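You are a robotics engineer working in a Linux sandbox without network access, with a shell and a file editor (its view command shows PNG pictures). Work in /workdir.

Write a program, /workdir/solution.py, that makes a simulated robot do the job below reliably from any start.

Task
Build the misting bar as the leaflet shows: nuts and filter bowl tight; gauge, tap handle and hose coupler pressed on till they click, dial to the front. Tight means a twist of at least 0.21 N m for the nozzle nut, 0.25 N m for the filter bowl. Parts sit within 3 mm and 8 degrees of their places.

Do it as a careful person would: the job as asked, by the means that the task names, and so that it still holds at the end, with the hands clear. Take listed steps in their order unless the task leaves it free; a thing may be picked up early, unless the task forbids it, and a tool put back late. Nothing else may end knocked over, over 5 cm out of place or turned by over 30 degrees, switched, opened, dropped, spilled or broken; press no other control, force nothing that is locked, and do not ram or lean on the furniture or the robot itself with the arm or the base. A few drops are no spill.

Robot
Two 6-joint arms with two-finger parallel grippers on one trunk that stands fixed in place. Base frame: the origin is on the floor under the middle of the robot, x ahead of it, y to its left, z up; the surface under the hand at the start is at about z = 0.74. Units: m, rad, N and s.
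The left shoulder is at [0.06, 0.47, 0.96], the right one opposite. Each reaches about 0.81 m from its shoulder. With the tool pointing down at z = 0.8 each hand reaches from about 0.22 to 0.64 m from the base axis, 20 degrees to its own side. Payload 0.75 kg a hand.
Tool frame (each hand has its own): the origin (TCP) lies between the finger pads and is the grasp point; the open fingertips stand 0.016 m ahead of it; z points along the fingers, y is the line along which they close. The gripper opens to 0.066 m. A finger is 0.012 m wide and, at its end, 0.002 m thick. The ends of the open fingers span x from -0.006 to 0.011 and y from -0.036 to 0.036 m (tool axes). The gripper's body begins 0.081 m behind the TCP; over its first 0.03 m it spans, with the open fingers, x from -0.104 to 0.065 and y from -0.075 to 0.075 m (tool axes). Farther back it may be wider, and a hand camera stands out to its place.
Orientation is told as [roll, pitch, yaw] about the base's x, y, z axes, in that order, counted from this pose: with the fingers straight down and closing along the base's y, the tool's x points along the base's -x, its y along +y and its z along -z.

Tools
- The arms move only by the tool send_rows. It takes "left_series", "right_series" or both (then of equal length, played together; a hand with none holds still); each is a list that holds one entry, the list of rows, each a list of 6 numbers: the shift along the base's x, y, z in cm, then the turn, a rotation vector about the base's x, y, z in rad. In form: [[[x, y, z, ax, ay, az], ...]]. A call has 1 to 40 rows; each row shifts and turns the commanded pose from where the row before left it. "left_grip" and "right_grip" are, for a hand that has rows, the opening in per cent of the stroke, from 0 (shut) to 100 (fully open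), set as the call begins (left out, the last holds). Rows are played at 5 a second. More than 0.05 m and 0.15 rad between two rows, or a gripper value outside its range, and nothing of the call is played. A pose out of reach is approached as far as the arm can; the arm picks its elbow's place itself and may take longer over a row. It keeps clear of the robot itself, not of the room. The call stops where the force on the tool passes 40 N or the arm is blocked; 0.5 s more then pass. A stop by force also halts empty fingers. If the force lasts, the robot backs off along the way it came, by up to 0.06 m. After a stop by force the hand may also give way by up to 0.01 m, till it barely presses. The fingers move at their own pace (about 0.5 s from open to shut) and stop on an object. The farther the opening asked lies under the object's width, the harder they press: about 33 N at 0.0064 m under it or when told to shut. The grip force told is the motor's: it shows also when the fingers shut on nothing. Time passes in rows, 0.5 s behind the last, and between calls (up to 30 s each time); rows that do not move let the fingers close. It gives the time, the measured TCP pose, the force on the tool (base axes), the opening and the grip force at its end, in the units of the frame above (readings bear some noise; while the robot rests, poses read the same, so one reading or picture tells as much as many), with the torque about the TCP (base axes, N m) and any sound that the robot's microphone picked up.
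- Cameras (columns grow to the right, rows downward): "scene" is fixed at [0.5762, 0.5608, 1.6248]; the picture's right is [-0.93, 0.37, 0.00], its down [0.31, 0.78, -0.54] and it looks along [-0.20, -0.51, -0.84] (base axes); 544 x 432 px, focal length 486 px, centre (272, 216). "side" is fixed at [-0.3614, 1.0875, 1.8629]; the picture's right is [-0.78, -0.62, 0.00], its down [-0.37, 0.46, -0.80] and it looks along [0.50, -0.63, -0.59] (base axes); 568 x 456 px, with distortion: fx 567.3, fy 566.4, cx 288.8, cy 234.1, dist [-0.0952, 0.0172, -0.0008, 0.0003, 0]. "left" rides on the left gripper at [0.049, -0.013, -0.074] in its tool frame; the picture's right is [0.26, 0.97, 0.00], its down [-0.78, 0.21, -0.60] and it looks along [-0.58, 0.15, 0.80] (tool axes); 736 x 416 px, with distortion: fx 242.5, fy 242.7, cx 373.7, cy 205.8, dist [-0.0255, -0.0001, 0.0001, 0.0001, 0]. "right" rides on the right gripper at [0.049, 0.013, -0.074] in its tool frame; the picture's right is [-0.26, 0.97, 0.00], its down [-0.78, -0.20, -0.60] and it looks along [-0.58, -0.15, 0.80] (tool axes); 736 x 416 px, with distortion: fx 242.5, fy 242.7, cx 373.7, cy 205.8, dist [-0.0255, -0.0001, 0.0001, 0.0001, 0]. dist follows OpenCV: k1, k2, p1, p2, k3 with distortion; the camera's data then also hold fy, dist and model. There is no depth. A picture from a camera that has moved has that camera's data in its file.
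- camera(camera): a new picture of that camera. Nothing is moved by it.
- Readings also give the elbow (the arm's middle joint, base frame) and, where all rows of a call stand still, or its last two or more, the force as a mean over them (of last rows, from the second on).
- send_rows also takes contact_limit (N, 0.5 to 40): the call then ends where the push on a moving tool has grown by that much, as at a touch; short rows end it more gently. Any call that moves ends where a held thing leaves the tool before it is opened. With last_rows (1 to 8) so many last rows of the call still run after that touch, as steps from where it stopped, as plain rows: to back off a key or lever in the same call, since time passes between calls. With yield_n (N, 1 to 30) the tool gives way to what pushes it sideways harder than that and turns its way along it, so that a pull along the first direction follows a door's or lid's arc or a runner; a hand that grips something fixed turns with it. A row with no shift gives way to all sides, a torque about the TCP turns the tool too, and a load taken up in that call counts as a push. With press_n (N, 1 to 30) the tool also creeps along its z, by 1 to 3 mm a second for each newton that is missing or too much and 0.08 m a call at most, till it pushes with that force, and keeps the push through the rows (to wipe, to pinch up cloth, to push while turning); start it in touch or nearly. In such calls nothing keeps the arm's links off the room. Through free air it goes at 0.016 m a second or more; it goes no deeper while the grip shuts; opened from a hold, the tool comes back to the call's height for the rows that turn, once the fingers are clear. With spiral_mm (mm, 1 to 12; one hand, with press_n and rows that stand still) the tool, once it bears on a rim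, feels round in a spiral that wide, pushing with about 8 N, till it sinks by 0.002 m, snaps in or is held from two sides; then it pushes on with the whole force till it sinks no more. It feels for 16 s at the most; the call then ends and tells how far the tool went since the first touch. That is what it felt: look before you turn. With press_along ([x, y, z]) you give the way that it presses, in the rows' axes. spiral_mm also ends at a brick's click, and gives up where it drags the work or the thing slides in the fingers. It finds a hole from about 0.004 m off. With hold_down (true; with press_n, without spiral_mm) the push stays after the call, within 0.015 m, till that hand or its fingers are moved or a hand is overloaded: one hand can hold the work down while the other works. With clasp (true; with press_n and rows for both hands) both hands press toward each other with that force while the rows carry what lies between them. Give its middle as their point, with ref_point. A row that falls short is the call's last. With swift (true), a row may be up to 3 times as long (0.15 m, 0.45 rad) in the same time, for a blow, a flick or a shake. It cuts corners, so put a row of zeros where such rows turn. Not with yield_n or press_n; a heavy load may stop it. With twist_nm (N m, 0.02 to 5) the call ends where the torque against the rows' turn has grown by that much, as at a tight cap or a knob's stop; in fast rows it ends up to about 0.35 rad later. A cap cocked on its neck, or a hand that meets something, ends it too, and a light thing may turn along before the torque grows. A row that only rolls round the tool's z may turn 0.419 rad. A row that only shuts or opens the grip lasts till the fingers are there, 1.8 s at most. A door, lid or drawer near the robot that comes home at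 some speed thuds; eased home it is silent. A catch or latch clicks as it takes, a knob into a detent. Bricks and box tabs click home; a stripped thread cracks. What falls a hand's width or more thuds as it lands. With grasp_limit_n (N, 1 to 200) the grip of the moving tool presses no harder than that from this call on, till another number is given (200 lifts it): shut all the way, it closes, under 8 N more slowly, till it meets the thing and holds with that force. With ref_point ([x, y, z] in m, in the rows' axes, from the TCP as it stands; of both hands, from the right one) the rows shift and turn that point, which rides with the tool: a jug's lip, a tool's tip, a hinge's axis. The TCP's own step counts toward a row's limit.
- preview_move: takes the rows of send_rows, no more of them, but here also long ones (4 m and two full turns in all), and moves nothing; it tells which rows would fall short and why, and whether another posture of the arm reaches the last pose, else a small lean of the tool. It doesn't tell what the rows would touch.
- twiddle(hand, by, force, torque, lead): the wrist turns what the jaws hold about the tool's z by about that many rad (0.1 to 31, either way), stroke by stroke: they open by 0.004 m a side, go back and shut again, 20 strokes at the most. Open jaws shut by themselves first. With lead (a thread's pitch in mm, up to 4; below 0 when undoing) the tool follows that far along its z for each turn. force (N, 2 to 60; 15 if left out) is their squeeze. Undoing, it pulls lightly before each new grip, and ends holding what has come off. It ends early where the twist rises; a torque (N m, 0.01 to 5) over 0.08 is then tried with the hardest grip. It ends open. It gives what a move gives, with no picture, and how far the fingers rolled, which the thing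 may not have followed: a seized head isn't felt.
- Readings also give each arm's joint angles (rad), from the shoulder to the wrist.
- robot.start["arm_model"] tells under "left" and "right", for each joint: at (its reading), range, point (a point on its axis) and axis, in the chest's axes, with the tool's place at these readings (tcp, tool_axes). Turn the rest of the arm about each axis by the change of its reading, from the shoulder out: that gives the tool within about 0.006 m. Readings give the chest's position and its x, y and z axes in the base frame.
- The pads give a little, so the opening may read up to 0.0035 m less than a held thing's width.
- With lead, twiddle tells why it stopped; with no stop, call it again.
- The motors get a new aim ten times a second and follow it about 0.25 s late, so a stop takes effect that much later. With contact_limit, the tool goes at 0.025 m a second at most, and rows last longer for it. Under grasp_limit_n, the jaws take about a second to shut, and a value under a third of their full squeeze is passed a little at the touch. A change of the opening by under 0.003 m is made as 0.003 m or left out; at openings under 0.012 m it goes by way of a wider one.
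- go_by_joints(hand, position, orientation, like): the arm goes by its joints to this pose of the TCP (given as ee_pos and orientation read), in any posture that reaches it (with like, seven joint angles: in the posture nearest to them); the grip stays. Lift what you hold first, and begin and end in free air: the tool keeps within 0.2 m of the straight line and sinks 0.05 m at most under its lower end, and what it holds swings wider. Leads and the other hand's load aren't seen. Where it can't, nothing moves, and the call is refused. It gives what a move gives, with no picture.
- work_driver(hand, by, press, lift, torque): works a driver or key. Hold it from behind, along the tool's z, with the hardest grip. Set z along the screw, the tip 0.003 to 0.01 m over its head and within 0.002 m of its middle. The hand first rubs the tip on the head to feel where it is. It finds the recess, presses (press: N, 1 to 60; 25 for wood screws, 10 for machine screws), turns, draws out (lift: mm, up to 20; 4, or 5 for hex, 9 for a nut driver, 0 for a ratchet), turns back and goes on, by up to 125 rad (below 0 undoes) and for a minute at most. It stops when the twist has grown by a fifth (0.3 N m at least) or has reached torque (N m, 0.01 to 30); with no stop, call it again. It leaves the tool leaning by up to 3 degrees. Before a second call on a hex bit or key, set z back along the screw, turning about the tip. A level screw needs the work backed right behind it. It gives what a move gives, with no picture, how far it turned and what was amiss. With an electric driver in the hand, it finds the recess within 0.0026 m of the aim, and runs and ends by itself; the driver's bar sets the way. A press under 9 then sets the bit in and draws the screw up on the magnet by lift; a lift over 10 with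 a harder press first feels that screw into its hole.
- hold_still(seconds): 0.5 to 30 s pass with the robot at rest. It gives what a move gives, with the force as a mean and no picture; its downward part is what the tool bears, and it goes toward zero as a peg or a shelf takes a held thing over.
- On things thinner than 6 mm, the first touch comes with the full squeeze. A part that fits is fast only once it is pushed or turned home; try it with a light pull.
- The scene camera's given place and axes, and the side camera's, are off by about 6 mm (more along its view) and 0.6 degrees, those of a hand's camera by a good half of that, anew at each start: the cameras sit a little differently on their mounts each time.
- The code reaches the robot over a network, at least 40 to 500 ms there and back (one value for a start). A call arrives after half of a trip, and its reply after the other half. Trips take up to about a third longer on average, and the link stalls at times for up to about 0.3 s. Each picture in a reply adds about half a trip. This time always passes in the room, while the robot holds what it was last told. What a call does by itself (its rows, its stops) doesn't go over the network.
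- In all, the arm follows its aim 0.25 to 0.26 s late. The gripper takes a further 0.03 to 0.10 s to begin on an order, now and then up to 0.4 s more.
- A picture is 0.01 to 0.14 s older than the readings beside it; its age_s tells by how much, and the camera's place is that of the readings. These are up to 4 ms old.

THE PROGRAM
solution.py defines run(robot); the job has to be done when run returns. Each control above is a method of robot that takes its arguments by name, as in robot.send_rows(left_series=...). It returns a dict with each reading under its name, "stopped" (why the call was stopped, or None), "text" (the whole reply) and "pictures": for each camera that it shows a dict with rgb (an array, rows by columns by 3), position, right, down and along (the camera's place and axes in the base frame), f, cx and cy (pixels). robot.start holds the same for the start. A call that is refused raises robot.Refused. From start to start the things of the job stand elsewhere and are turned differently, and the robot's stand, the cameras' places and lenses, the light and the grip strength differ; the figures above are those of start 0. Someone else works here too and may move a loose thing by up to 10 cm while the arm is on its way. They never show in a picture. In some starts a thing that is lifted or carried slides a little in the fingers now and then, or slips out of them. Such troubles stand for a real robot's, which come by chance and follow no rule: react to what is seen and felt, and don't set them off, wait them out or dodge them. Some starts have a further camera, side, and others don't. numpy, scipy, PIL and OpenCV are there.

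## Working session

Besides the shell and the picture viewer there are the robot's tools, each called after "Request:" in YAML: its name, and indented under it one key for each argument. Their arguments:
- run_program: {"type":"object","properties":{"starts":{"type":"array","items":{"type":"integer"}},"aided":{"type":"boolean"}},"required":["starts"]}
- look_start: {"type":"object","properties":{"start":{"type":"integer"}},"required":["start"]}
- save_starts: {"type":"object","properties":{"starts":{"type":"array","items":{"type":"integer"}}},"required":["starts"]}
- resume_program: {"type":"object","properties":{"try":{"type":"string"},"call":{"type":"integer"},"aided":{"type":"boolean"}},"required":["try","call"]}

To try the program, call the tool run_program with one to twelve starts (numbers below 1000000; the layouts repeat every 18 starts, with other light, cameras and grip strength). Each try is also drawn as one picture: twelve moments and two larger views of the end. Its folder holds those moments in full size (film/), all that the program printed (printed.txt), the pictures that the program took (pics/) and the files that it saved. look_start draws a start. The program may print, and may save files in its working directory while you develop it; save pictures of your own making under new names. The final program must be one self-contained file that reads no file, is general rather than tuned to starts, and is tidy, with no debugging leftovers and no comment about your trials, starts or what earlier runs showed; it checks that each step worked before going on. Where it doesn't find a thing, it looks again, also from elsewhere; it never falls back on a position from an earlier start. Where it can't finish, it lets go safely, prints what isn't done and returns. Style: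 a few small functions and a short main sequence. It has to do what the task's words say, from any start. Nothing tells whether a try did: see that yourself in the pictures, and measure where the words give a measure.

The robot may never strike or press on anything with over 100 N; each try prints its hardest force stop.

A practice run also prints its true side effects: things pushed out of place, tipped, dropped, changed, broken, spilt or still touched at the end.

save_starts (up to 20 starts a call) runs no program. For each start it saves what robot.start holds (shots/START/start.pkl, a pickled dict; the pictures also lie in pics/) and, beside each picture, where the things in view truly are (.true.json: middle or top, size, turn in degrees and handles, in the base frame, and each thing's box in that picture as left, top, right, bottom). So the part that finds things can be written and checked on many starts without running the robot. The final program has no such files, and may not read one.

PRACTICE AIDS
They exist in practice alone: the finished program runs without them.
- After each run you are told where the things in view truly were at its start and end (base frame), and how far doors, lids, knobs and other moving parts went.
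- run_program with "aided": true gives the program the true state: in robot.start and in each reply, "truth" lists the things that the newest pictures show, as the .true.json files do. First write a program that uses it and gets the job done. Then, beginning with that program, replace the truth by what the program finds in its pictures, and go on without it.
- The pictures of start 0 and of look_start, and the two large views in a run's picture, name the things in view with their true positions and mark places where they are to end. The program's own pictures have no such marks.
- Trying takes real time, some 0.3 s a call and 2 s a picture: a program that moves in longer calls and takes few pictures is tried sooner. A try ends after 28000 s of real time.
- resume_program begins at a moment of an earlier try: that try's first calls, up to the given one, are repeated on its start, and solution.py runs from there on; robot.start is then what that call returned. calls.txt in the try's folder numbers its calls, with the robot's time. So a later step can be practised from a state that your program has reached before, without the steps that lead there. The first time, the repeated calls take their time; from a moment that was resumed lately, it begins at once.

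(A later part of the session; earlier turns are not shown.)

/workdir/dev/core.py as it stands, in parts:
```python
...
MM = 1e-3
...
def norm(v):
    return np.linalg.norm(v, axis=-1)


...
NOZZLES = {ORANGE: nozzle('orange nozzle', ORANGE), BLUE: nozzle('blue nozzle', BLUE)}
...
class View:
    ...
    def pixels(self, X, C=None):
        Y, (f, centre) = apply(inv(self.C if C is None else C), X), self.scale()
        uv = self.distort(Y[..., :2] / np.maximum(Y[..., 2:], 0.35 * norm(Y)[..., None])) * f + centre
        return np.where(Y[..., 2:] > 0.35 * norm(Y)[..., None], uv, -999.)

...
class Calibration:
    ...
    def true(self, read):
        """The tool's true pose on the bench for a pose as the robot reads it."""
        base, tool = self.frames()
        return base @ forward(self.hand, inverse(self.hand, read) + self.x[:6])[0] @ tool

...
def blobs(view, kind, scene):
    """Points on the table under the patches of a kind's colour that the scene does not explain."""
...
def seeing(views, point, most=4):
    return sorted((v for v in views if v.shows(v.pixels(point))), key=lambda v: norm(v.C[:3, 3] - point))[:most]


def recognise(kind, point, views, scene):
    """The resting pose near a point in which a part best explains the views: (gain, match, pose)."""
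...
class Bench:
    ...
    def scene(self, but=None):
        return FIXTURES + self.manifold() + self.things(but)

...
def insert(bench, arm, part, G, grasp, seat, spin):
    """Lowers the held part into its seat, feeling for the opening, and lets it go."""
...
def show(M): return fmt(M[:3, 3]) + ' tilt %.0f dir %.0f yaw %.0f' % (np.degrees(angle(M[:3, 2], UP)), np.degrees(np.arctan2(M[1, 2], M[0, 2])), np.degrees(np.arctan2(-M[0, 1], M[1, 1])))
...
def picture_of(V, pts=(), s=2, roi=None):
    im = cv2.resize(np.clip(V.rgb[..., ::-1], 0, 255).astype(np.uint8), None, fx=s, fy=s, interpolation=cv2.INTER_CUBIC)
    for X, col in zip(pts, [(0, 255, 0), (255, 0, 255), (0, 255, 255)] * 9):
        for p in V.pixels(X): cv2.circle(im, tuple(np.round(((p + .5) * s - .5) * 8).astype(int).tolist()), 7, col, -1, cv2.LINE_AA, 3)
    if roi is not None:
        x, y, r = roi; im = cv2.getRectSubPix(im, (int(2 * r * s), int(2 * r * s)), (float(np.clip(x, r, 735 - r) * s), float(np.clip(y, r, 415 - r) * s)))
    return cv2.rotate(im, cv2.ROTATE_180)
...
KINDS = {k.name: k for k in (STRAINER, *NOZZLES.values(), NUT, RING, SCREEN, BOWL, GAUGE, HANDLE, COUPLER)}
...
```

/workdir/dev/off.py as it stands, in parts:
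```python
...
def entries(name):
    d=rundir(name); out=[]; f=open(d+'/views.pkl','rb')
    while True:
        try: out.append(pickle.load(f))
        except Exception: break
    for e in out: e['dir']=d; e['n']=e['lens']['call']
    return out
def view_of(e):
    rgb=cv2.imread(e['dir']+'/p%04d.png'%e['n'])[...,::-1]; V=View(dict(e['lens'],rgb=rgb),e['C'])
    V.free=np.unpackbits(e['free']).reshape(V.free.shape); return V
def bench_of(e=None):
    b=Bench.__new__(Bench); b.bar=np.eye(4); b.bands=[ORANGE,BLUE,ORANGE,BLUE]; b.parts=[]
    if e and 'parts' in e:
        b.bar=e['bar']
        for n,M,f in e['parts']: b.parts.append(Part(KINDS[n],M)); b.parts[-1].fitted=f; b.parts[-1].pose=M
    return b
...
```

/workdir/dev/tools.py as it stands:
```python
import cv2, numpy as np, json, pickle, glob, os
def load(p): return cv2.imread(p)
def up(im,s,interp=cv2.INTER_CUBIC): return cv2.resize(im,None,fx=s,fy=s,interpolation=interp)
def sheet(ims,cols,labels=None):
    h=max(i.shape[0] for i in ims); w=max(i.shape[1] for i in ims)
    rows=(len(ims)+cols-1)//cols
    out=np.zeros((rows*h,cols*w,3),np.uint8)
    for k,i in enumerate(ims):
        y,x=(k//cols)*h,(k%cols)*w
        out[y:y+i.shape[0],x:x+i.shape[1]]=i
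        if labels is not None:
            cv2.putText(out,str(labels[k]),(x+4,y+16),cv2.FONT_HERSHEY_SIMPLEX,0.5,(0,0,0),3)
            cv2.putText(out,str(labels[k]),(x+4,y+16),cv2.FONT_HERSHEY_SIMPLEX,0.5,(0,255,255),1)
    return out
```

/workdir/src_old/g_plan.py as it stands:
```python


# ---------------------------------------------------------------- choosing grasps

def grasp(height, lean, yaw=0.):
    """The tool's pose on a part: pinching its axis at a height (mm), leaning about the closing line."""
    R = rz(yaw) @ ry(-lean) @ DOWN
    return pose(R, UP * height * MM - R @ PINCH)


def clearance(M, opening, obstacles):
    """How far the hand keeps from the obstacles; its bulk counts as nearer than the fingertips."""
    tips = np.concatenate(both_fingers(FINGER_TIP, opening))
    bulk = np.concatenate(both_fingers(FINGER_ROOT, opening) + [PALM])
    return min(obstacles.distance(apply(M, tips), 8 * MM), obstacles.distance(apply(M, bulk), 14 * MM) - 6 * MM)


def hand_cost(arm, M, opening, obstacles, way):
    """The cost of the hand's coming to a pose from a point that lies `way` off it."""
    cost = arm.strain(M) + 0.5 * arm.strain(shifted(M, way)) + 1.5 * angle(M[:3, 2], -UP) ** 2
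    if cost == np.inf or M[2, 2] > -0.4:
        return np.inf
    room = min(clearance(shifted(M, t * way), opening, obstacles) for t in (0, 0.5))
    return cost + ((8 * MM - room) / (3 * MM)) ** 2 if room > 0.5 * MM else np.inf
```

```bash
cd /workdir; cat src/g_plan.py src/h_bench.py dev/tail.py dev/off.py tmp/d1.py
```

```text
# ---------------------------------------------------------------- choosing grasps

def clearance(M, opening, obstacles):
    """How far the hand keeps from the obstacles; its bulk counts as nearer than the fingertips."""
    tips = np.concatenate(both_fingers(FINGER_TIP, opening))
    bulk = np.concatenate(both_fingers(FINGER_ROOT, opening) + [PALM])
    return min(obstacles.distance(apply(M, tips), 6 * MM), obstacles.distance(apply(M, bulk), 12 * MM) - 6 * MM)


def hand_cost(arm, M, opening, obstacles, way):
    """The cost of the hand's coming to a pose from a point that lies `way` off it."""
    cost = arm.strain(M) + 1.5 * angle(M[:3, 2], -UP) ** 2
    if cost < np.inf:
        cost += 0.5 * arm.strain(shifted(M, way))
    if cost < np.inf:
        room = min(clearance(shifted(M, t * way), opening, obstacles) for t in (0, 0.5))
        cost += ((6 * MM - room) / (3.5 * MM)) ** 2 if room > 0.3 * MM else np.inf
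    return cost


def best_spin(arm, kind, M, grasp, obstacles, taking):
    """The cost of taking a part from a pose, or of putting it there, and that pose in its best spin."""
    options = [(np.inf, M)]
    for spun in M @ kind.spins:
        P = spun @ grasp.G
        if P[2, 2] < -0.4 and abs(P[2, 1]) < 0.3:
            P, way = (P, -0.04 * P[:3, 2]) if taking else (shifted(P, UP * 3 * MM), 0.04 * UP)
            options.append((hand_cost(arm, P, grasp.opening, obstacles, way) + 20 * P[2, 1] ** 2, spun))
    return min(options, key=lambda option: option[0])


def usable(arms, kind, M, obstacles, taking, among=None):
    """For each arm and grasp that will do at a pose of the part, the cost and the pose in its best spin."""
    pairs = among if among is not None else [(arm, grasp) for arm in arms for grasp in kind.grasps]
    costs = {(arm, grasp): best_spin(arm, kind, M, grasp, obstacles, taking) for arm, grasp in pairs}
    return {pair: entry for pair, entry in costs.items() if entry[0] < np.inf}


def cheapest(takes, puts):
    """The cheapest (cost, arm, grasp, pose from, pose to) that both ends allow."""
    return min([(takes[pair][0] + puts[pair][0] + pair[1].price, *pair, takes[pair][1], puts[pair][1])
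                for pair in takes if pair in puts], key=lambda move: move[0], default=(np.inf,))


def resting_places(kind, bench):
    """Poses in which a part may be set down: on free spots of the mat's front, or in its holder."""
    things, places = Shape(bench.scene().solids[2:]), []
    for middle in 0.15, 0, -0.15:
        spots = [np.array([x, middle + y, 0]) for x in (-0.16, -0.11) for y in (0, -0.04, 0.04)]
        room, spot = max(((things.distance(spot[None], 0.075), spot) for spot in spots), key=lambda entry: entry[0])
        if room > kind.extent + 0.02:
            places += [pose(R, spot + UP * height - R @ kind.middle) for R, height in kind.stands]
    return places + kind.holders


def strokes(arms, centre, opening, obstacles):
    """The arm, lean and range of yaws that turn a thing about its upright axis in the longest strokes."""
    options, yaws = [], np.arange(-2 * np.pi, 2 * np.pi, np.pi / 30)
    for arm in arms:
        for lean in np.r_[LEANS[:7], -LEANS[1:7]]:
            poses = [pinching(centre, lean, yaw) for yaw in yaws[:60]]
            fit = [hand_cost(arm, P, opening, obstacles, 0.02 * UP) - 1.5 * lean ** 2 < 3 for P in poses] * 2
            joints, first = [arm.calibration.joints(P) for P in poses] * 2, 0
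            for k in range(len(yaws)):
                if not fit[k] or not fit[k - 1] or np.abs(joints[k] - joints[k - 1]).max() > 0.6:
                    first = k
                elif yaws[k] - yaws[first] < 4.9:
                    options.append((np.log(yaws[k] - yaws[first] + 0.01) - 1.2 * abs(lean) - 0.2 * arm.parked,
                                    arm, lean, yaws[k], yaws[first]))
    if not options:
        raise Setback('no arm can turn the part')
    return max(options, key=lambda option: option[0])[1:]


# ---------------------------------------------------------------- what is known of the bench

class Part:
    def __init__(self, kind, M):
        self.kind, self.pose, self.fitted = kind, kind.levelled(M), False

    @property
    def middle(self):
        return apply(self.pose, self.kind.middle)


def grounded(kind, M):
    """The pose let down, or raised, onto the open mat or table if it is nearly on it."""
    X = apply(M, kind.hull)
    gap = (X[:, 2] - ground(X)).min()
    bare = FIXTURES.cast(apply(M, kind.middle) + UP, -UP[None])[0][0] < 2
    return shifted(M, -UP * gap * (bare and abs(gap) < 4 * MM))


class Bench:
    """The two arms, the manifold's pose and the parts that have been found."""

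    def __init__(self, robot):
        self.arms = [Arm(robot, hand) for hand in SIDE]
        self.bar, self.bands, self.parts = np.eye(4), [WHITE] * 4, []

    def manifold(self, motion=np.eye(4)):
        return manifold(self.bands).at(motion @ self.bar)

    def things(self, but=None):
        shapes = [part.kind.shape.at(part.pose) for part in self.parts if part is not but]
        return Shape(sum((shape.solids for shape in shapes), [])) if shapes else None

    def scene(self, but=None):
        return FIXTURES + self.manifold() + self.things(but)

    def loose(self, kind):
        return [part for part in self.parts if part.kind is kind and not part.fitted]

    def use(self, arm):
        """Gets the other arm out of this one's way."""
        for other in self.arms:
            if other is not arm:
                other.park()

    def look(self, arm):
        """A new view from a hand; the manifold, which can slide, and the arm's calibration follow it."""
        view, things = arm.view(arm.picture(), arm.read, arm.width), self.things()
        centre = apply(self.bar, [0, np.clip(arm.pose[1, 3], -0.2, 0.2), 0.03])
        motion, _, share, met = align([view], lambda v, m: v.edges(self.manifold(m), FIXTURES + things), centre,
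                                      spread([4 * MM, 4 * MM, 1e-5], [1e-5, 1e-5, 0.02]), (16, 10, 6, 4, 3, 3))
        if share > 0.45 and met > 60:
            self.bar = motion @ self.bar
            for part in self.parts:
                part.pose = motion @ part.pose if part.fitted else part.pose
        arm.calibration.place(view, arm.read, FIXTURES + self.manifold(), things)
        note_look(self, arm, view, share, met)  # DEV
        return view

    def survey(self, arm):
        """Calibrates an arm and its camera on five views of its side of the bench."""
        side, shots = SIDE[arm.hand], []
        self.use(arm)
        for x, y, heading, tilt in ((-.05, .12, -.5, -.15), (-.12, .33, .6, -.1), (.03, .35, -.6, .1),
                                    (-.06, .42, -1.3, 0), (-.06, .3, 1.4, 0)):
            arm.travel(arm.viewpoint(np.array([x, y * side, 0]), heading * side, tilt), opening=STROKE)
            shots.append((arm.picture(), arm.read, arm.width))
            if not arm.calibration.sightings:
                arm.calibration.place(arm.view(*shots[-1]), arm.read, self.scene())
        arm.calibration = Calibration(arm.hand)
        arm.calibration.mount = find_mount([(picture, opening) for picture, _, opening in shots], arm.hand)
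        views = []
        for shot in shots:
            view = arm.view(*shot)
            views += [view] * int(arm.calibration.place(view, shot[1], self.scene()))
        log('survey', arm.hand, [round(v.share, 2) for v in views], np.degrees(arm.calibration.x[:6]).round(1))  # DEV
        return views

    def read_bands(self, views):
        """Reads the colours of the outlets' bands, which tell the nozzles that go there."""
        def likeness(y, rgb):
            band, centre = Shape(turned(rgb, (39.1, 27.8), (46.1, 27.8), at=(0, y, 0))), np.array([0, y, 42.6]) * MM
            return sum(Patch(v, centre, 0.02, self.scene()).compare(band)[1] for v in seeing(views, centre))

        self.bands = [max(NOZZLES, key=lambda rgb: likeness(y, rgb)) for y in OUTLET_Y]

    def spot(self, kind, views):
        """Takes the parts of a kind that the views show, and that are not known yet, onto the list."""
        for gain, match, M in detect(kind, views, self.scene()):
            if all(norm(part.middle - apply(M, kind.middle)) > 0.7 * kind.extent for part in self.parts):
                self.parts.append(Part(kind, grounded(kind, M)))
                log('found', kind.name, round(gain), round(match, 2), show(self.parts[-1].pose))  # DEV

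    def search(self, kind, near=None):
        """Looks for a loose part of a kind, first round a place and then all over the table."""
        places = [np.array([x, y, 0]) for y in (0.36, 0.12, -0.12, -0.36) for x in (-0.14, 0.04)]
        if near is not None:
            places = [near * [1, 1, 0]] + sorted(places, key=lambda place: norm(place - near))
        known = len(self.loose(kind))
        for place in places:
            arm, views = self.arms[int(place[1] < 0)], []
            self.use(arm)
            for heading in -0.7, 0.5:
                M = arm.viewpoint(place, heading * SIDE[arm.hand], 0.05)
                arm.travel(M if arm.strain(M) < np.inf else arm.viewpoint(place, heading * SIDE[arm.hand], 0.3), opening=STROKE)
                views.append(self.look(arm))
            self.spot(kind, views)
            if len(self.loose(kind)) > known:
                return

    def check(self, part, views, prior, spans=(8, 6, 4, 3, 2)):
        """Fits a part's pose to the views; returns it, and whether the part truly shows there."""
        scene = nearby(self.scene(part), part.middle)
        M, share = refine(part.kind, part.pose, views, scene, prior, spans)
        gain, good, covered = sum(Patch(v, apply(M, part.kind.middle), 1.2 * part.kind.extent, scene)
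                                  .compare(part.kind.shape.at(M)) for v in views)
        note_fit(part, M, views[-1], scene, share, gain / (covered + 5), good / (covered + 5))  # DEV
        return M, good > 0.5 * covered and gain > 0.1 * covered


# ================================================================ DEV harness
import pickle, time, glob, traceback
np.set_printoptions(precision=4, suppress=True, linewidth=190)
DEV = dict(n=0, log=None, trace=None, pic=0, limit=1600, setbacks=0, t0=time.time(), cpu=0)
def fmt(a, k=1e3, n=1): return '[' + ' '.join(f'{v*k:.{n}f}' for v in np.ravel(a)) + ']'
def show(M): return fmt(M[:3, 3]) + ' tilt %.0f dir %.0f yaw %.0f' % (np.degrees(angle(M[:3, 2], UP)), np.degrees(np.arctan2(M[1, 2], M[0, 2])), np.degrees(np.arctan2(-M[0, 1], M[1, 1])))
def tlog(*a):
    if DEV['trace'] is None: DEV['trace'] = open('trace.txt', 'w')
    print(DEV['n'], *a, file=DEV['trace'], flush=True)
def log(*a):
    if DEV['log'] is None: DEV['log'] = open('notes.txt', 'w')
    print(DEV['n'], *a, file=DEV['log'], flush=True); tlog('##', *a)
def trace(arm, rows, push):
    r = arm.reply; P = arm.calibration.true(arm.goal)
    extra = ' | '.join(l for l in r['text'].split('\n') if not l.startswith(('clock', 'left_', 'right_', 'chest', 'left joints', 'right joints', 'stops so far', 'taken')))
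    tlog(arm.hand[0], rows, 'p%d' % push if push else '', 'e', fmt(arm.error(P)[:3]), fmt(arm.error(P)[3:], n=0), 'z %.1f' % (apply(arm.pose, PINCH)[2] * 1e3), 'w %.1f' % (arm.width * 1e3), 'F', fmt(arm.force, 1), 'T', fmt(arm.torque, 1, 2), extra[:200])
def note_look(bench, arm, view, share, met):
    dump('look', view, bar=bench.bar, parts=parts_of(bench), hand=arm.hand, read=arm.read, mount=arm.calibration.mount, width=arm.width)
    tlog('   look bar %.2f %d' % (share, met), fmt(bench.bar[:2, 3]), fmt(rotvec(bench.bar[:3, :3])[2]), 'cam %.2f' % view.share)
def picture_of(V, pts=(), s=2, roi=None):
    im = cv2.resize(np.clip(V.rgb[..., ::-1], 0, 255).astype(np.uint8), None, fx=s, fy=s, interpolation=cv2.INTER_CUBIC)
    for X, col in zip(pts, [(0, 255, 0), (255, 0, 255), (0, 255, 255)] * 9):
        for p in V.pixels(X): cv2.circle(im, tuple(np.round(((p + .5) * s - .5) * 8).astype(int).tolist()), 7, col, -1, cv2.LINE_AA, 3)
    if roi is not None:
        x, y, r = roi; im = cv2.getRectSubPix(im, (int(2 * r * s), int(2 * r * s)), (float(np.clip(x, r, 735 - r) * s), float(np.clip(y, r, 415 - r) * s)))
    return cv2.rotate(im, cv2.ROTATE_180)
def note_fit(part, M, view, scene, share, gain, good):
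    tlog('   fit', part.kind.name, 'share %.2f gain %.2f good %.2f' % (share, gain, good), fmt(offset(M, part.pose)[:3]), fmt(offset(M, part.pose)[3:], n=0))
    cv2.imwrite('v%04d.jpg' % DEV['n'], picture_of(view, [view.edges(part.kind.shape.at(M), scene, 0.02)[0]], 2, (*view.pixels(apply(M, part.kind.middle)), 100)))
class Abort(Exception): pass
def dump(kind, view, **more):
    if 'dump' not in DEV: DEV['dump'] = open('views.pkl', 'wb')
    pickle.dump(dict(what=kind, lens=view.lens, C=view.C, free=np.packbits(view.free), **more), DEV['dump']); DEV['dump'].flush()
def parts_of(bench): return [(p.kind.name, p.pose, p.fitted) for p in bench.parts]
def setback(trouble):
    log('SETBACK', trouble); DEV['setbacks'] += 1
    if DEV['setbacks'] > SETBACKS: raise Abort('setbacks')
class Counted:
    def __init__(s, robot): s._r = robot; s.start = robot.start; s.Refused = robot.Refused
    def __getattr__(s, name):
        f = getattr(s._r, name)
        def g(**kw):
            if DEV['n'] > DEV['limit']: raise Abort('call limit')
            r = f(**kw); DEV['n'] += 1
            for p in r.get('pictures', {}).values(): p['call'] = DEV['n']
            if name == 'camera': cv2.imwrite('p%04d.png' % DEV['n'], np.asarray(r['pictures'][kw['camera']]['rgb'])[..., ::-1], [cv2.IMWRITE_PNG_COMPRESSION, 1])
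            return r
        return g
KINDS = {k.name: k for k in (STRAINER, *NOZZLES.values(), NUT, RING, SCREEN, BOWL, GAUGE, HANDLE, COUPLER)}
def store(bench, k):
    pickle.dump(dict(k=k, n=DEV['n'], bar=bench.bar, bands=bench.bands, parts=[(p.kind.name, p.pose, p.fitted) for p in bench.parts],
                     arms=[({a: v for a, v in vars(arm).items() if a not in ('robot', 'reply', 'calibration', 'held')}, vars(arm.calibration)) for arm in bench.arms]), open('state_%02d.pkl' % k, 'wb'))
def restore(robot, file):
    d = pickle.load(open(file, 'rb')); bench = Bench(robot); bench.bar, bench.bands = d['bar'], d['bands']; DEV['n'] = d['n']; DEV['limit'] += d['n']
    for name, M, fitted in d['parts']:
        bench.parts.append(Part(KINDS[name], M)); bench.parts[-1].fitted = fitted
    for arm, (a, c) in zip(bench.arms, d['arms']): vars(arm).update(a); vars(arm.calibration).update(c)
    return bench, d['k']
def run(robot):
    robot = Counted(robot)
    try:
        bench, k0 = restore(robot, RESUME) if RESUME else (prepare(robot), 0)
        log('bands', [NOZZLES[b].name for b in bench.bands], 'cpu %.0f' % time.process_time())
        ok = True
        for k, seat in enumerate(leaflet(bench.bands)):
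            if k in STEPS and (k >= k0 or AGAIN):
                store(bench, k); log('== STEP', k, seat.kind.name, 'real %.0f cpu %.0f' % (time.time() - DEV['t0'], time.process_time()))
                if not fit(bench, seat):
                    log('FAILED', k); print('FAILED', k, seat.kind.name); ok = False
                    if not GO_ON: break
        store(bench, 18)
        for arm in bench.arms: arm.park()
        log('END', ok, 'real %.0f cpu %.0f' % (time.time() - DEV['t0'], time.process_time()))
    except Abort as e:
        log('ABORT', e, 'real %.0f cpu %.0f' % (time.time() - DEV['t0'], time.process_time())); print('ABORT', e)
    except Exception:
        log('CRASH', traceback.format_exc()); raise
import os,sys,pickle,glob,time,json
exec(open('/workdir/dev/build.py').read())
import core
from core import *
from tools import sheet,up
core.log=core.tlog=lambda *a:None
core.note_fit=lambda *a:None
def rundir(name): return glob.glob('/workdir/runs/'+name if '*' in name else '/workdir/runs/'+name.replace('_','_start'))[0]
def entries(name):
    d=rundir(name); out=[]; f=open(d+'/views.pkl','rb')
    while True:
        try: out.append(pickle.load(f))
        except Exception: break
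    for e in out: e['dir']=d; e['n']=e['lens']['call']
    return out
def view_of(e):
    rgb=cv2.imread(e['dir']+'/p%04d.png'%e['n'])[...,::-1]; V=View(dict(e['lens'],rgb=rgb),e['C'])
    V.free=np.unpackbits(e['free']).reshape(V.free.shape); return V
def bench_of(e=None):
    b=Bench.__new__(Bench); b.bar=np.eye(4); b.bands=[ORANGE,BLUE,ORANGE,BLUE]; b.parts=[]
    if e and 'parts' in e:
        b.bar=e['bar']
        for n,M,f in e['parts']: b.parts.append(Part(KINDS[n],M)); b.parts[-1].fitted=f; b.parts[-1].pose=M
    return b
def truth(start):
    f=sorted(glob.glob(f'/workdir/shots/{start%18}/**/*scene*.true.json',recursive=True))[0]; T=json.load(open(f))
    m=T[0]; B=pose(rz(np.radians(m['yaw']+90)),(m['centre'][0],m['centre'][1],0.748))
    return [(t['name'],apply(inv(B),t['centre']),t['tilt']) for t in T[1:]]
class Fake:
    def __init__(s): s.start=pickle.load(open('/workdir/shots/4/start.pkl','rb'))
def restored(name,k):
    return restore(Fake(),rundir(name)+'/state_%02d.pkl'%k)[0]
import sys; sys.path.insert(0,'/workdir/dev')
from off import *
for name in sys.argv[1:]:
    t0=time.process_time(); views=[view_of(e) for e in entries(name) if e['what']=='survey']; b=bench_of(); rec=[]
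    core.log=lambda *a:rec.append(a)
    core.find_all(b,views)
    T=truth(int(name.split('_')[1])); used=set(); out=[]
    for n,c,tilt in T:
        cand=[p for p in b.parts if p.kind.name.split()[-1]==n.split()[-1] and norm(p.middle-c)<0.012]
        if not cand: out.append(f'MISS {n} {fmt(c,n=0)} t{tilt}'); continue
        p=cand[0]; used.add(p); t=np.degrees(angle(p.pose[:3,2],UP))
        if norm(p.middle-c)>0.003 or abs(t-tilt)>8: out.append(f'off {n} {fmt(p.middle-c)} t{t:.0f}/{tilt}')
    for p,r in zip(b.parts,rec):
        if p not in used: out.append(f'{p.kind.name.split()[-1]} {r[2]} {r[3]} {fmt(p.middle,n=0)} t{np.degrees(angle(p.pose[:3,2],UP)):.0f}')
    print(name,'%.0fs'%(time.process_time()-t0),'; '.join(out),flush=True)
```

```bash
cd /workdir; cat src/i_job.py; cat tmp/v.py; ls runs; ls shots; ls tmp
```

```text
# ---------------------------------------------------------------- handling parts

class Seat:
    """Where a part belongs on the manifold, with its foot's heights (mm): where it can first touch, where
    it is let go and where it ends; and what makes it fast."""

    def __init__(self, kind, y, mouth, release, home, fasten=None):
        self.kind, self.y, self.fasten = kind, y * MM, fasten
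        self.mouth, self.release, self.home = mouth * MM, release * MM, home * MM

    def at(self, bench, height):
        return bench.bar @ pose(p=(0, self.y, height))


def take(bench, arm, part, grasp):
    """Grips a part after two closer looks at it, and lifts it; returns the tool's pose on it."""
    kind, views = part.kind, []
    loose = [0.03, 0.03, 0.15] if kind.symmetry or abs(part.pose[2, 2]) < 0.95 else [0.02, 0.02, 1e-3]
    bench.use(arm)
    P = part.pose @ grasp.G
    arm.travel(shifted(P, -0.045 * P[:3, 2]), opening=grasp.opening)
    for back in 0.02, 0.008:
        views.append(bench.look(arm))
        M, there = bench.check(part, views[-1:], spread([3 * MM, 3 * MM, 0.5 * MM], loose))
        if not there or norm(apply(M, kind.middle) - part.middle) > 8 * MM:
            raise Lost(part, 'is not where it was seen')
        part.pose = grounded(kind, M)
        P = part.pose @ grasp.G
        arm.settle(shifted(P, -back * P[:3, 2]), tries=3)
    arm.move(P, rest=1)
    arm.grip(0)
    G = inv(part.pose) @ arm.pose
    if not max(grasp.width - 5 * MM, 1 * MM) < arm.width < grasp.width + 7 * MM:
        arm.grip(grasp.opening)
        raise Lost(part, 'was missed')
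    arm.held, part.fitted = part, False
    arm.move(shifted(arm.pose, UP * 0.012), shifted(arm.within_reach(shifted(arm.pose, UP * 0.035)), 0))
    return G


def in_hand(bench, arm, part, G):
    """Looks at the held part; returns the tool's pose on it."""
    part.pose = arm.pose @ inv(G)
    view, axes = bench.look(arm), np.kron(np.eye(2), arm.pose[:3, :3])
    tool = view.C @ inv(arm.calibration.mount)
    part.pose = tool @ inv(G)
    M, there = bench.check(part, [view], axes @ spread([3 * MM, 0.7 * MM, 3 * MM], [.02, .2, .03]) @ axes.T, (14, 9, 6, 4, 3, 2))
    if part.kind.turn_between(M, part.pose) < 0.07 and norm(apply(M, part.kind.middle) - part.middle) < 3 * MM:
        M, there = bench.check(part, [view], axes @ spread([1.5 * MM, 0.7 * MM, 1.5 * MM], 0.012) @ axes.T)
    if not there:
        raise Lost(part, 'does not show in the hand')
    log('   in hand', fmt(offset(inv(inv(M) @ tool), inv(G))))  # DEV
    return inv(M) @ tool


def let_go(bench, arm, part, G, opening):
    part.pose, arm.held = arm.pose @ inv(G), None
    arm.grip(opening)
    arm.move(arm.within_reach(shifted(arm.pose, UP * 0.03)), rest=1)


def set_down(bench, arm, part, G, grasp, M):
    """Stands or lays the held part on the mat, to take it anew."""
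    mouth = 0.02 if any(M is holder for holder in part.kind.holders) else 0.005
    arm.travel(shifted(M @ G, UP * (mouth + 0.015)))
    G = in_hand(bench, arm, part, G)
    arm.settle(shifted(M @ G, UP * mouth))
    arm.sink(shifted(M @ G, UP * mouth), mouth)
    let_go(bench, arm, part, G, grasp.opening)
    part.pose, there = bench.check(part, [bench.look(arm)], spread([3 * MM, 3 * MM, 1 * MM], 0.1))
    part.pose = part.kind.levelled(grounded(part.kind, part.pose))
    if not there or part.kind.turn_between(part.pose, M) > 0.25:
        raise Lost(part, 'did not stay as it was set down')


def insert(bench, arm, part, G, grasp, seat, spin):
    """Lowers the held part into its seat, feeling for the opening, and lets it go."""
    def over(height):
        return seat.at(bench, height) @ spin @ G

    arm.travel(over(seat.mouth + 0.012))
    arm.settle(over(seat.mouth + 0.009), tries=2)
    for attempt in range(9):
        G = in_hand(bench, arm, part, G)
        if arm.strain(over(seat.release)) == np.inf:
            raise Setback(f'the {part.kind.name} has turned in the hand')
        top = shifted(over(seat.mouth + 3 * MM), rz(2.4 * attempt) @ [0.5 * MM * np.sqrt(max(attempt - 1, 0)), 0, 0])
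        arm.settle(top, 0.7 * MM)
        left = arm.sink(top, seat.mouth + 3 * MM - seat.release)
        log('   sunk, left', fmt(left))  # DEV
        if left < 3 * MM:
            return let_go(bench, arm, part, G, grasp.opening)
        arm.move(top)
        arm.settle(over(seat.mouth + 6 * MM), tries=2)
    raise Setback(f'the {part.kind.name} does not go in')


def seated(bench, arm, part, seat):
    """Looks whether a part that was let go sits in its seat."""
    kind, M = part.kind, seat.at(bench, seat.release if seat.fasten else seat.home)
    part.pose, part.fitted = min(M @ kind.spins, key=lambda spun: norm(offset(spun, part.pose)[3:])), True
    view = bench.look(arm)
    M, there = bench.check(part, [view], spread([.7 * MM, .7 * MM, 4 * MM], [0.04, 0.04, 0.15 if kind.symmetry else 1e-3]))
    d = offset(M, part.pose)
    log('   seated', there, fmt(d))  # DEV
    if not there:
        raise Lost(part, 'is not in its seat')
    if norm(d[:2]) > 2.5 * MM or abs(d[2]) > 3 * MM or kind.turn_between(M, part.pose) > 0.1:
        part.pose, part.fitted = M, False
        raise Setback(f'the {kind.name} sits askew')


def bring(bench, seat):
    """Makes the cheapest move that brings a part to its seat, or nearer to it; returns the part once it is seated."""
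    kind, goal = seat.kind, seat.at(bench, seat.release)
    if not bench.loose(kind):
        bench.search(kind)
    options = []
    for part in bench.loose(kind):
        obstacles = bench.scene(part) + BEHIND
        takes = usable(bench.arms, kind, part.pose, obstacles, True)
        options.append((part, obstacles, takes, cheapest(takes, usable(None, kind, goal, obstacles, False, takes))))
    if not options:
        raise Setback(f'no {kind.name} is to be seen')
    part, _, _, move = min(options, key=lambda option: option[3][0] + 0.3 * (len(option[3]) > 1 and option[3][1].parked))
    direct = move[0] < 8
    if not direct:
        part, move, direct = min((detour(bench, goal, *option) for option in options), key=lambda option: option[1][0])
    if move[0] == np.inf:
        raise Lost(part, 'cannot be reached')
    cost, arm, grasp, part.pose, target = move
    log(kind.name, 'direct' if direct else 'detour', arm.hand, 'cost %.1f' % cost, 'lean %.0f' % np.degrees(angle(grasp.G[:3, 2], -UP)), 'w', fmt(grasp.width), show(part.pose), '->', show(target))  # DEV
    G = take(bench, arm, part, grasp)
    if not direct:
        return set_down(bench, arm, part, G, grasp, target)
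    insert(bench, arm, part, G, grasp, seat, inv(goal) @ target)
    seated(bench, arm, part, seat)
    return part


def detour(bench, goal, part, obstacles, takes, direct):
    """The best first move by way of a resting place, unless the direct one is better."""
    kind, options = part.kind, [(part, direct, True)]
    puts = usable(bench.arms, kind, goal, obstacles, False)
    for M in resting_places(kind, bench):
        first = cheapest(takes, usable(None, kind, M, obstacles, False, takes))
        if first[0] < options[0][1][0] + 1:
            second = cheapest(usable(None, kind, M, obstacles, True, puts), puts)
            options.append((part, (first[0] + min(second[0], 30) + 2, *first[1:]), False) if len(first) > 1 else options[0])
    return min(options, key=lambda option: option[1][0])


def screw(bench, part, seat, tight):
    """Turns a nut or the bowl home in strokes, till the twist reads as much as `tight`."""
    grasp, foot, turned_by, on_seat = part.kind.grasps[0], seat.release, 0, False
    height = apply(grasp.G, PINCH)[2]
    arm, lean, first, last = strokes(bench.arms, seat.at(bench, foot + height)[:3, 3], grasp.opening, bench.scene(part) + BEHIND)
    log('screw', arm.hand, 'lean %.0f' % np.degrees(lean), 'yaws %.2f %.2f' % (first, last))  # DEV

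    def at(yaw):
        return pinching(seat.at(bench, foot + height)[:3, 3], lean, yaw)

    def arc(start, end):
        return [at(yaw) for yaw in np.linspace(start, end, int(abs(end - start) / 0.12) + 2)[1:]]

    bench.use(arm)
    arm.travel(shifted(at(first), UP * 0.03), opening=grasp.opening)
    arm.settle(shifted(at(first), UP * 0.012), tries=2)
    while turned_by < 32:
        bench.look(arm)
        arm.settle(at(first), tries=4)
        arm.grip(0)
        arm.move(at(first), push=8)
        yaw = first
        if not on_seat:
            on_seat = not arm.attempt(*arc(first, last), push=8, twist_nm=0.14, rest=2)
            yaw = first - (first - np.arctan2(-arm.pose[0, 1], arm.pose[1, 1]) + 0.3) % (2 * np.pi) + 0.3
        else:
            while yaw > last + 0.05 and arm.torque[2] < tight:
                yaw -= 0.08
                arm.move(at(yaw), push=8, rest=2)
        turned_by, done = turned_by + first - yaw, on_seat and arm.torque[2] >= tight and yaw < first
        log('   turned %.2f' % turned_by, on_seat, done)  # DEV
        foot = max(seat.release - turned_by / np.pi * MM, seat.home)
        part.pose = seat.at(bench, foot)
        arm.grip(grasp.opening)
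        if done:
            break
        arm.move(at(yaw), *arc(yaw, first), rest=1)
        arm.trim()
    arm.move(arm.within_reach(shifted(arm.pose, UP * 0.03)), rest=1)
    M, there = bench.check(part, [bench.look(arm)], spread([.3 * MM, .3 * MM, 3 * MM], 0.01))
    log('   screwed', there, fmt(M[2, 3]))  # DEV
    return done and there and M[2, 3] < seat.home + 2 * MM


def press(bench, part, seat):
    """Pushes a part home with the shut fingertips till it clicks."""
    top, obstacles = apply(part.pose, UP * part.kind.height), bench.scene(part) + BEHIND

    def tip(lean, yaw):
        P = pinching(top, lean, yaw)
        return shifted(P, -P[:3, :3] @ np.array([4.8 * np.clip(lean / 0.2, -1, 1), 0, 4]) * MM)

    _, arm, P = min(((hand_cost(arm, tip(lean, yaw), 0, obstacles, 0.03 * UP) + abs(lean) + 0.3 * arm.parked, arm, tip(lean, yaw))
                     for arm in bench.arms for lean in np.r_[LEANS[:6], -LEANS[1:6]] for yaw in np.arange(12) * np.pi / 6),
                    key=lambda option: option[0])
    bench.use(arm)
    arm.travel(shifted(P, UP * 0.02), opening=0)
    arm.settle(shifted(P, UP * 5 * MM))
    arm.sink(shifted(P, UP * 5 * MM), 5 * MM)
    clicks = arm.clicks
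    for push in range(10, 45, 5):
        if arm.clicks > clicks or arm.force[2] > 33 or not arm.attempt(P, push=push, rest=3):
            break
    arm.move(shifted(P, UP * 0.004), shifted(P, UP * 0.03))
    return arm.clicks > clicks


def recover(bench, trouble):
    """Frees the hands after a setback and looks for a part that was lost."""
    for arm in bench.arms:
        if arm.held:
            arm.held = None
            arm.grip(STROKE)
    if isinstance(trouble, Lost):
        bench.parts.remove(trouble.part)
        bench.search(trouble.part.kind, trouble.part.middle)


def fit(bench, seat):
    """Gets a part into its seat and makes it fast; tells whether that came off."""
    for _ in range(8):
        try:
            part = bring(bench, seat)
            if part:
                return not seat.fasten or seat.fasten(bench, part, seat)
        except Setback as trouble:
            print(trouble)
            setback(trouble)  # DEV
            recover(bench, trouble)
    return False


def leaflet(bands):
    """The leaflet's steps in their order."""
    return ([Seat(STRAINER, y, 59.4, 40.5, 39.9) for y in OUTLET_Y]
            + [Seat(NOZZLES[band], y, 68.2, 62.6, 62.1) for y, band in zip(OUTLET_Y, bands)]
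            + [Seat(NUT, y, 87.2, 55.5, 50.8, lambda *job: screw(*job, tight=0.38)) for y in OUTLET_Y]
            + [Seat(RING, FILTER_Y, 61.5, 61, 45.7), Seat(SCREEN, FILTER_Y, 59.2, 46.8, 46.3),
               Seat(BOWL, FILTER_Y, 99.5, 57.5, 51.5, lambda *job: screw(*job, tight=0.5)),
               Seat(GAUGE, GAUGE_Y, 54.6, 44, 42.1, press), Seat(HANDLE, TAP_Y, 57.1, 50.5, 48.7, press),
               Seat(COUPLER, SPIGOT_Y, 62.4, 46, 44.3, press)])


def prepare(robot):
    bench = Bench(robot)
    views = bench.survey(bench.arms[1]) + bench.survey(bench.arms[0])
    [dump('survey', v, share=v.share) for v in views]  # DEV
    bench.read_bands(views)
    find_all(bench, views)
    return bench


def find_all(bench, views):
    for kind in BOWL, GAUGE, COUPLER, SCREEN, NUT, RING, HANDLE, STRAINER, *NOZZLES.values():
        bench.spot(kind, views)


def run(robot):
    bench = prepare(robot)
    steps = leaflet(bench.bands)
    while steps and fit(bench, steps[0]):
        steps.pop(0)
    for arm in bench.arms:
        arm.park()
    print('Not done: ' + ', '.join(seat.kind.name for seat in steps) if steps else 'The misting bar is built.')
import sys,glob; sys.path.insert(0,'/workdir/dev')
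from tools import *
d=glob.glob('/workdir/runs/'+sys.argv[1]+'*')[0]; names=[int(n) for n in sys.argv[2].split(',')]; cols=int(sys.argv[3]) if len(sys.argv)>3 else 4; w=int(sys.argv[4]) if len(sys.argv)>4 else 300
fs=sorted(glob.glob(d+'/v*.jpg')); num=[int(f[-8:-4]) for f in fs]
k=[max(i for i,m in enumerate(num) if m<=n) for n in names]
cv2.imwrite('/workdir/tmp/a.png',sheet([cv2.resize(load(fs[i]),(w,w),interpolation=cv2.INTER_AREA) for i in k],cols,[num[i] for i in k]))
002_start0
003_start4
003_start7
004_start4
005_start4
006_start11
006_start12
006_start2
006_start9
007_start4
008_start4
009_start4
010_start4
011_start4
012_start4
013_start0
013_start4
014_start4
015_start4
016_start4
017_start4
018_start4
019_start4
020_start4
021_start4
022_start0
022_start1
022_start2
022_start3
022_start5
022_start6
022_start7
022_start8
022_start9
0
1
10
11
12
13
14
15
16
17
2
3
4
5
6
7
8
9
a.png
b.png
ba1.pkl
ba2.pkl
ba3.pkl
c1.py
d1.py
f1.pkl
f1.py
f2.py
f3.py
f4.py
f5.py
j1.py
j2.py
j3.py
k1.pkl
k1.py
kd.pkl
l.py
l1.py
o1
o2
p1.pkl
p1.py
p2.pkl
p2.py
s.py
s2.npy
s2.py
s3.py
t1.py
t2.py
t3.py
t4.py
t5.py
t6.py
v.py
```

```bash
cd /workdir; python - <<'E'
import json,glob
f=sorted(glob.glob('/workdir/shots/4/**/*scene*.true.json',recursive=True))[0]; T=json.load(open(f))
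print(T.keys())
for t in T['things']: print({k:v for k,v in t.items() if k not in('box',)})
E
sed -i "s/T=json.load(open(f))$/T=json.load(open(f))['things']/" dev/off.py; cat dev/build.py; cat dev/tools.py
```

```text
dict_keys(['time_s', 'things'])
{'name': 'misting manifold', 'centre': [0.445, -0.03, 0.78], 'size': [0.48, 0.08, 0.064], 'yaw': -90.0, 'tilt': 0, 'foot_top_z': [0.748, 0.812]}
{'name': 'tip strainer', 'centre': [0.31, 0.409, 0.762], 'size': [0.019, 0.019, 0.028], 'yaw': 147.0, 'tilt': 0, 'foot_top_z': [0.748, 0.776]}
{'name': 'misting nozzle', 'centre': [0.269, 0.406, 0.76], 'size': [0.019, 0.019, 0.025], 'yaw': 122.0, 'tilt': 0, 'foot_top_z': [0.748, 0.773]}
{'name': 'tip strainer', 'centre': [0.296, 0.283, 0.762], 'size': [0.019, 0.019, 0.028], 'yaw': -10.0, 'tilt': 0, 'foot_top_z': [0.748, 0.776]}
{'name': 'misting nozzle', 'centre': [0.276, 0.359, 0.76], 'size': [0.019, 0.019, 0.025], 'yaw': 93.0, 'tilt': 0, 'foot_top_z': [0.748, 0.773]}
{'name': 'tip strainer', 'centre': [0.296, 0.33, 0.762], 'size': [0.019, 0.019, 0.028], 'yaw': -10.0, 'tilt': 0, 'foot_top_z': [0.748, 0.776]}
{'name': 'misting nozzle', 'centre': [0.535, 0.313, 0.76], 'size': [0.019, 0.019, 0.025], 'yaw': -36.0, 'tilt': 0, 'foot_top_z': [0.748, 0.773]}
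{'name': 'tip strainer', 'centre': [0.329, 0.223, 0.762], 'size': [0.019, 0.019, 0.028], 'yaw': 79.0, 'tilt': 0, 'foot_top_z': [0.748, 0.776]}
{'name': 'misting nozzle', 'centre': [0.536, 0.203, 0.76], 'size': [0.019, 0.019, 0.025], 'yaw': -18.0, 'tilt': 0, 'foot_top_z': [0.748, 0.773]}
{'name': 'sealing ring', 'centre': [0.415, -0.33, 0.759], 'size': [0.053, 0.053, 0.004], 'yaw': -90.0, 'tilt': 0, 'foot_top_z': [0.757, 0.761]}
{'name': 'filter screen', 'centre': [0.454, -0.396, 0.775], 'size': [0.026, 0.026, 0.054], 'yaw': -80.0, 'tilt': 0, 'foot_top_z': [0.748, 0.802]}
{'name': 'nozzle nut', 'centre': [0.273, 0.212, 0.761], 'size': [0.03, 0.03, 0.026], 'yaw': 58.0, 'tilt': 0, 'foot_top_z': [0.748, 0.774]}
{'name': 'nozzle nut', 'centre': [0.38, 0.372, 0.761], 'size': [0.03, 0.03, 0.026], 'yaw': -90.0, 'tilt': 0, 'foot_top_z': [0.748, 0.774]}
{'name': 'nozzle nut', 'centre': [0.44, 0.372, 0.761], 'size': [0.03, 0.03, 0.026], 'yaw': -90.0, 'tilt': 0, 'foot_top_z': [0.748, 0.774]}
{'name': 'nozzle nut', 'centre': [0.5, 0.372, 0.761], 'size': [0.03, 0.03, 0.026], 'yaw': -90.0, 'tilt': 0, 'foot_top_z': [0.748, 0.774]}
{'name': 'filter bowl', 'centre': [0.318, -0.261, 0.776], 'size': [0.052, 0.052, 0.057], 'yaw': -177.0, 'tilt': 0, 'foot_top_z': [0.748, 0.805]}
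import glob
src=''.join(open(f).read() for f in sorted(glob.glob('/workdir/src/[a-z]_*.py')))
open('/workdir/dev/core.py','w').write(src+open('/workdir/dev/tail.py').read())
import cv2, numpy as np, json, pickle, glob, os
def load(p): return cv2.imread(p)
def up(im,s,interp=cv2.INTER_CUBIC): return cv2.resize(im,None,fx=s,fy=s,interpolation=interp)
def sheet(ims,cols,labels=None):
    h=max(i.shape[0] for i in ims); w=max(i.shape[1] for i in ims)
    rows=(len(ims)+cols-1)//cols
    out=np.zeros((rows*h,cols*w,3),np.uint8)
    for k,i in enumerate(ims):
        y,x=(k//cols)*h,(k%cols)*w
        out[y:y+i.shape[0],x:x+i.shape[1]]=i
        if labels is not None:
            cv2.putText(out,str(labels[k]),(x+4,y+16),cv2.FONT_HERSHEY_SIMPLEX,0.5,(0,0,0),3)
            cv2.putText(out,str(labels[k]),(x+4,y+16),cv2.FONT_HERSHEY_SIMPLEX,0.5,(0,255,255),1)
    return out
```

View /workdir/start0/pics/000_scene.png

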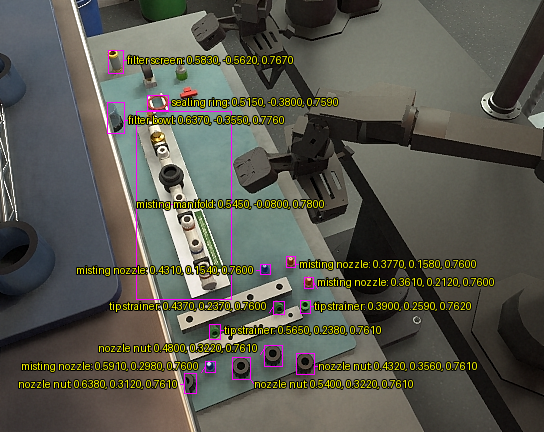

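```bash
cd /workdir; export OMP_NUM_THREADS=1; (python tmp/d1.py 022_0 022_1 022_2 022_3 > tmp/o1 2>&1 &) ; sleep 2; python tmp/d1.py 022_5 022_6 022_7 022_8 022_9 > tmp/o2 2>&1; cat tmp/o1 tmp/o2
```

```text
022_0 34s MISS nozzle nut [93 392 13] t0; bowl 94 0.78 [-3 -384 32] t94; gauge 315 0.61 [100 404 12] t84; coupler 232 0.79 [-115 -380 25] t1; handle 532 0.76 [-112 -310 7] t97
022_1 22s MISS misting nozzle [-26 310 12] t0; off sealing ring [-3.0 0.1 1.0] t1/0; off filter screen [-3.4 -0.7 0.2] t0/0; gauge 622 0.86 [-30 -385 36] t2; coupler 227 0.81 [-115 -380 25] t0; handle 491 0.7 [-128 -258 7] t94
022_2 24s MISS misting nozzle [-171 391 12] t0; MISS misting nozzle [-176 350 12] t0; MISS sealing ring [-30 -300 11] t0; gauge 373 0.83 [-10 -350 11] t91; coupler 428 0.79 [-134 -376 14] t90
022_3 27s gauge 728 0.89 [-30 -384 35] t4; coupler 326 0.84 [-115 -381 25] t1; handle 480 0.72 [-118 -243 7] t96
022_5 24s MISS misting nozzle [-166 314 12] t0; gauge 542 0.82 [-28 -388 35] t12; coupler 600 0.83 [-131 -364 15] t89; handle 341 0.71 [-115 -290 13] t6
022_6 27s off misting nozzle [-3.3 -0.1 -3.4] t101/0; off misting nozzle [-0.2 2.0 -0.8] t44/0; MISS filter screen [10 -380 27] t0; off nozzle nut [3.0 -1.0 2.7] t90/0; bowl 90 0.6 [-3 -390 27] t90; coupler 213 0.79 [-115 -380 25] t1; handle 380 0.67 [-119 -226 7] t95
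022_7 23s MISS misting nozzle [-5 342 16] t0; MISS nozzle nut [-121 371 13] t0; MISS nozzle nut [-131 424 13] t0; gauge 523 0.8 [-71 -366 11] t89; coupler 208 0.76 [-115 -380 24] t0; handle 534 0.74 [-114 -324 7] t96
022_8 28s MISS tip strainer [-167 308 8] t80; MISS nozzle nut [-180 439 13] t0; MISS nozzle nut [-90 231 13] t0; gauge 680 0.87 [-30 -386 35] t0; gauge 326 0.63 [-191 450 3] t89; coupler 165 0.79 [-115 -380 25] t0; handle 437 0.65 [-136 -299 7] t95
022_9 23s MISS nozzle nut [85 434 13] t0; gauge 570 0.8 [-67 -395 12] t91; gauge 341 0.65 [102 441 3] t90; coupler 204 0.79 [-115 -380 25] t1; handle 369 0.61 [-117 -254 7] t98
```

```bash
cd /workdir; cat > tmp/d2.py <<'E'
import sys; sys.path.insert(0,'/workdir/dev')
from off import *
rows=[]
cases=eval(sys.argv[1])
for name,kn,c in cases:
    views=[view_of(e) for e in entries(name) if e['what']=='survey']; b=bench_of(); c=np.array(c)*MM
    vs=seeing(views,c,4); ims=[]
    for k in ([KINDS[kn]] if kn in KINDS else NOZZLES.values()):
        bl=[(round(a/MM**2),round(norm((p-c)[:2])*1e3)) for v in views for a,p in blobs(v,k,b.scene()) if norm((p-c)[:2])<0.025]
        g,m,M=recognise(k,c,views,b.scene())
        print(name,k.name,len(vs),[round(norm(v.C[:3,3]-c),2) for v in vs],'blobs',bl,'gain %.0f match %.2f'%(g,m),show(M) if M is not None else None)
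    for v in vs: ims.append(picture_of(v,[],3,(*v.pixels(c),25)))
    ims+=[np.zeros((150,150,3),np.uint8)]*(4-len(ims)); rows+=ims
cv2.imwrite('tmp/a.png',sheet(rows,8))
E
OMP_NUM_THREADS=1 python tmp/d2.py "[('022_0','nozzle nut',(93,392,13)),('022_1','n',(-26,310,12)),('022_2','n',(-171,391,12)),('022_2','n',(-176,350,12)),('022_2','sealing ring',(-30,-300,11)),('022_5','n',(-166,314,12)),('022_6','filter screen',(10,-380,27)),('022_7','n',(-5,342,16)),('022_7','nozzle nut',(-121,371,13)),('022_7','nozzle nut',(-131,424,13)),('022_8','tip strainer',(-167,308,8)),('022_8','nozzle nut',(-180,439,13)),('022_8','nozzle nut',(-90,231,13)),('022_9','nozzle nut',(85,434,13))]"
```

```text
022_0 nozzle nut 4 [np.float64(0.29), np.float64(0.36), np.float64(0.41), np.float64(0.92)] blobs [(2334, 1), (1072, 2), (952, 2)] gain 763 match 0.88 [93.8 392.3 0.6] tilt 1 dir 162 yaw -0
022_1 orange nozzle 4 [np.float64(0.25), np.float64(0.26), np.float64(0.28), np.float64(0.31)] blobs [(239, 6), (152, 2), (192, 4), (176, 3), (124, 1)] gain 137 match 0.55 [-23.6 309.7 -0.3] tilt 2 dir 144 yaw 0
022_1 blue nozzle 4 [np.float64(0.25), np.float64(0.26), np.float64(0.28), np.float64(0.31)] blobs [] gain -1 match 0.05 [-24.1 310.0 0.0] tilt 0 dir 0 yaw -0
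022_2 orange nozzle 3 [np.float64(0.27), np.float64(0.27), np.float64(0.9)] blobs [(241, 1), (332, 4)] gain 151 match 0.54 [-171.0 391.0 0.0] tilt 0 dir 0 yaw -0
022_2 blue nozzle 3 [np.float64(0.27), np.float64(0.27), np.float64(0.9)] blobs [] gain -5 match 0.03 [-171.0 391.0 0.0] tilt 0 dir 0 yaw -0
022_2 orange nozzle 4 [np.float64(0.26), np.float64(0.29), np.float64(0.3), np.float64(0.86)] blobs [(237, 2), (296, 4), (254, 1)] gain 133 match 0.49 [-176.0 350.2 0.8] tilt 1 dir -88 yaw 0
022_2 blue nozzle 4 [np.float64(0.26), np.float64(0.29), np.float64(0.3), np.float64(0.86)] blobs [] gain -8 match 0.03 [-176.0 350.0 0.0] tilt 0 dir 0 yaw -0
022_2 sealing ring 4 [np.float64(0.25), np.float64(0.26), np.float64(0.27), np.float64(0.31)] blobs [(2075, 10), (152, 21), (42, 23), (1189, 4), (448, 14), (114, 22)] gain 344 match 0.49 [-30.0 -300.0 9.5] tilt 1 dir -155 yaw -1
022_5 orange nozzle 3 [np.float64(0.26), np.float64(0.28), np.float64(0.83)] blobs [(273, 1), (305, 1)] gain 132 match 0.47 [-166.2 314.1 0.9] tilt 1 dir -43 yaw 0
022_5 blue nozzle 3 [np.float64(0.26), np.float64(0.28), np.float64(0.83)] blobs [] gain -5 match 0.03 [-166.0 314.0 0.0] tilt 0 dir 0 yaw -0
022_6 filter screen 4 [np.float64(0.23), np.float64(0.27), np.float64(0.28), np.float64(0.29)] blobs [(124, 24), (275, 23), (635, 10), (115, 12), (397, 25)] gain 384 match 0.67 [10.0 -380.0 0.0] tilt 0 dir 0 yaw -0
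022_7 orange nozzle 4 [np.float64(0.25), np.float64(0.28), np.float64(0.29), np.float64(0.29)] blobs [] gain -6 match 0.02 [-5.0 342.0 0.0] tilt 0 dir 0 yaw -0
022_7 blue nozzle 4 [np.float64(0.25), np.float64(0.28), np.float64(0.29), np.float64(0.29)] blobs [(705, 4), (179, 2), (186, 2), (157, 2), (184, 1)] gain 135 match 0.54 [-4.6 341.8 4.1] tilt 1 dir 154 yaw -0
022_7 nozzle nut 4 [np.float64(0.27), np.float64(0.27), np.float64(0.29), np.float64(0.88)] blobs [(47, 11), (39, 8), (261, 12), (41, 18), (276, 9)] gain 187 match 0.71 [-121.0 371.0 0.0] tilt 0 dir 0 yaw -0
022_7 nozzle nut 4 [np.float64(0.25), np.float64(0.29), np.float64(0.32), np.float64(0.94)] blobs [(362, 9), (76, 13), (51, 3), (421, 10)] gain 175 match 0.68 [-131.0 424.0 0.0] tilt 0 dir 0 yaw -0
022_8 tip strainer 2 [np.float64(0.26), np.float64(0.28)] blobs [(783, 21), (718, 25)] gain 164 match 0.80 [-154.1 302.1 8.1] tilt 81 dir 157 yaw 157
022_8 nozzle nut 3 [np.float64(0.26), np.float64(0.29), np.float64(0.34)] blobs [(1063, 1), (37, 9), (700, 16), (597, 5)] gain 583 match 0.88 [-180.0 439.3 0.9] tilt 0 dir -131 yaw -0
022_8 nozzle nut 4 [np.float64(0.25), np.float64(0.27), np.float64(0.28), np.float64(0.32)] blobs [(1535, 1), (2256, 6), (164, 3), (192, 13), (1121, 11), (595, 10), (339, 2)] gain 239 match 0.63 [-90.0 231.0 0.0] tilt 0 dir 0 yaw -0
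022_9 nozzle nut 4 [np.float64(0.28), np.float64(0.3), np.float64(0.35), np.float64(0.36)] blobs [(2568, 0), (845, 2), (1123, 2), (998, 1), (705, 6), (64, 23)] gain 728 match 0.91 [85.9 434.3 0.6] tilt 1 dir 166 yaw -0
```

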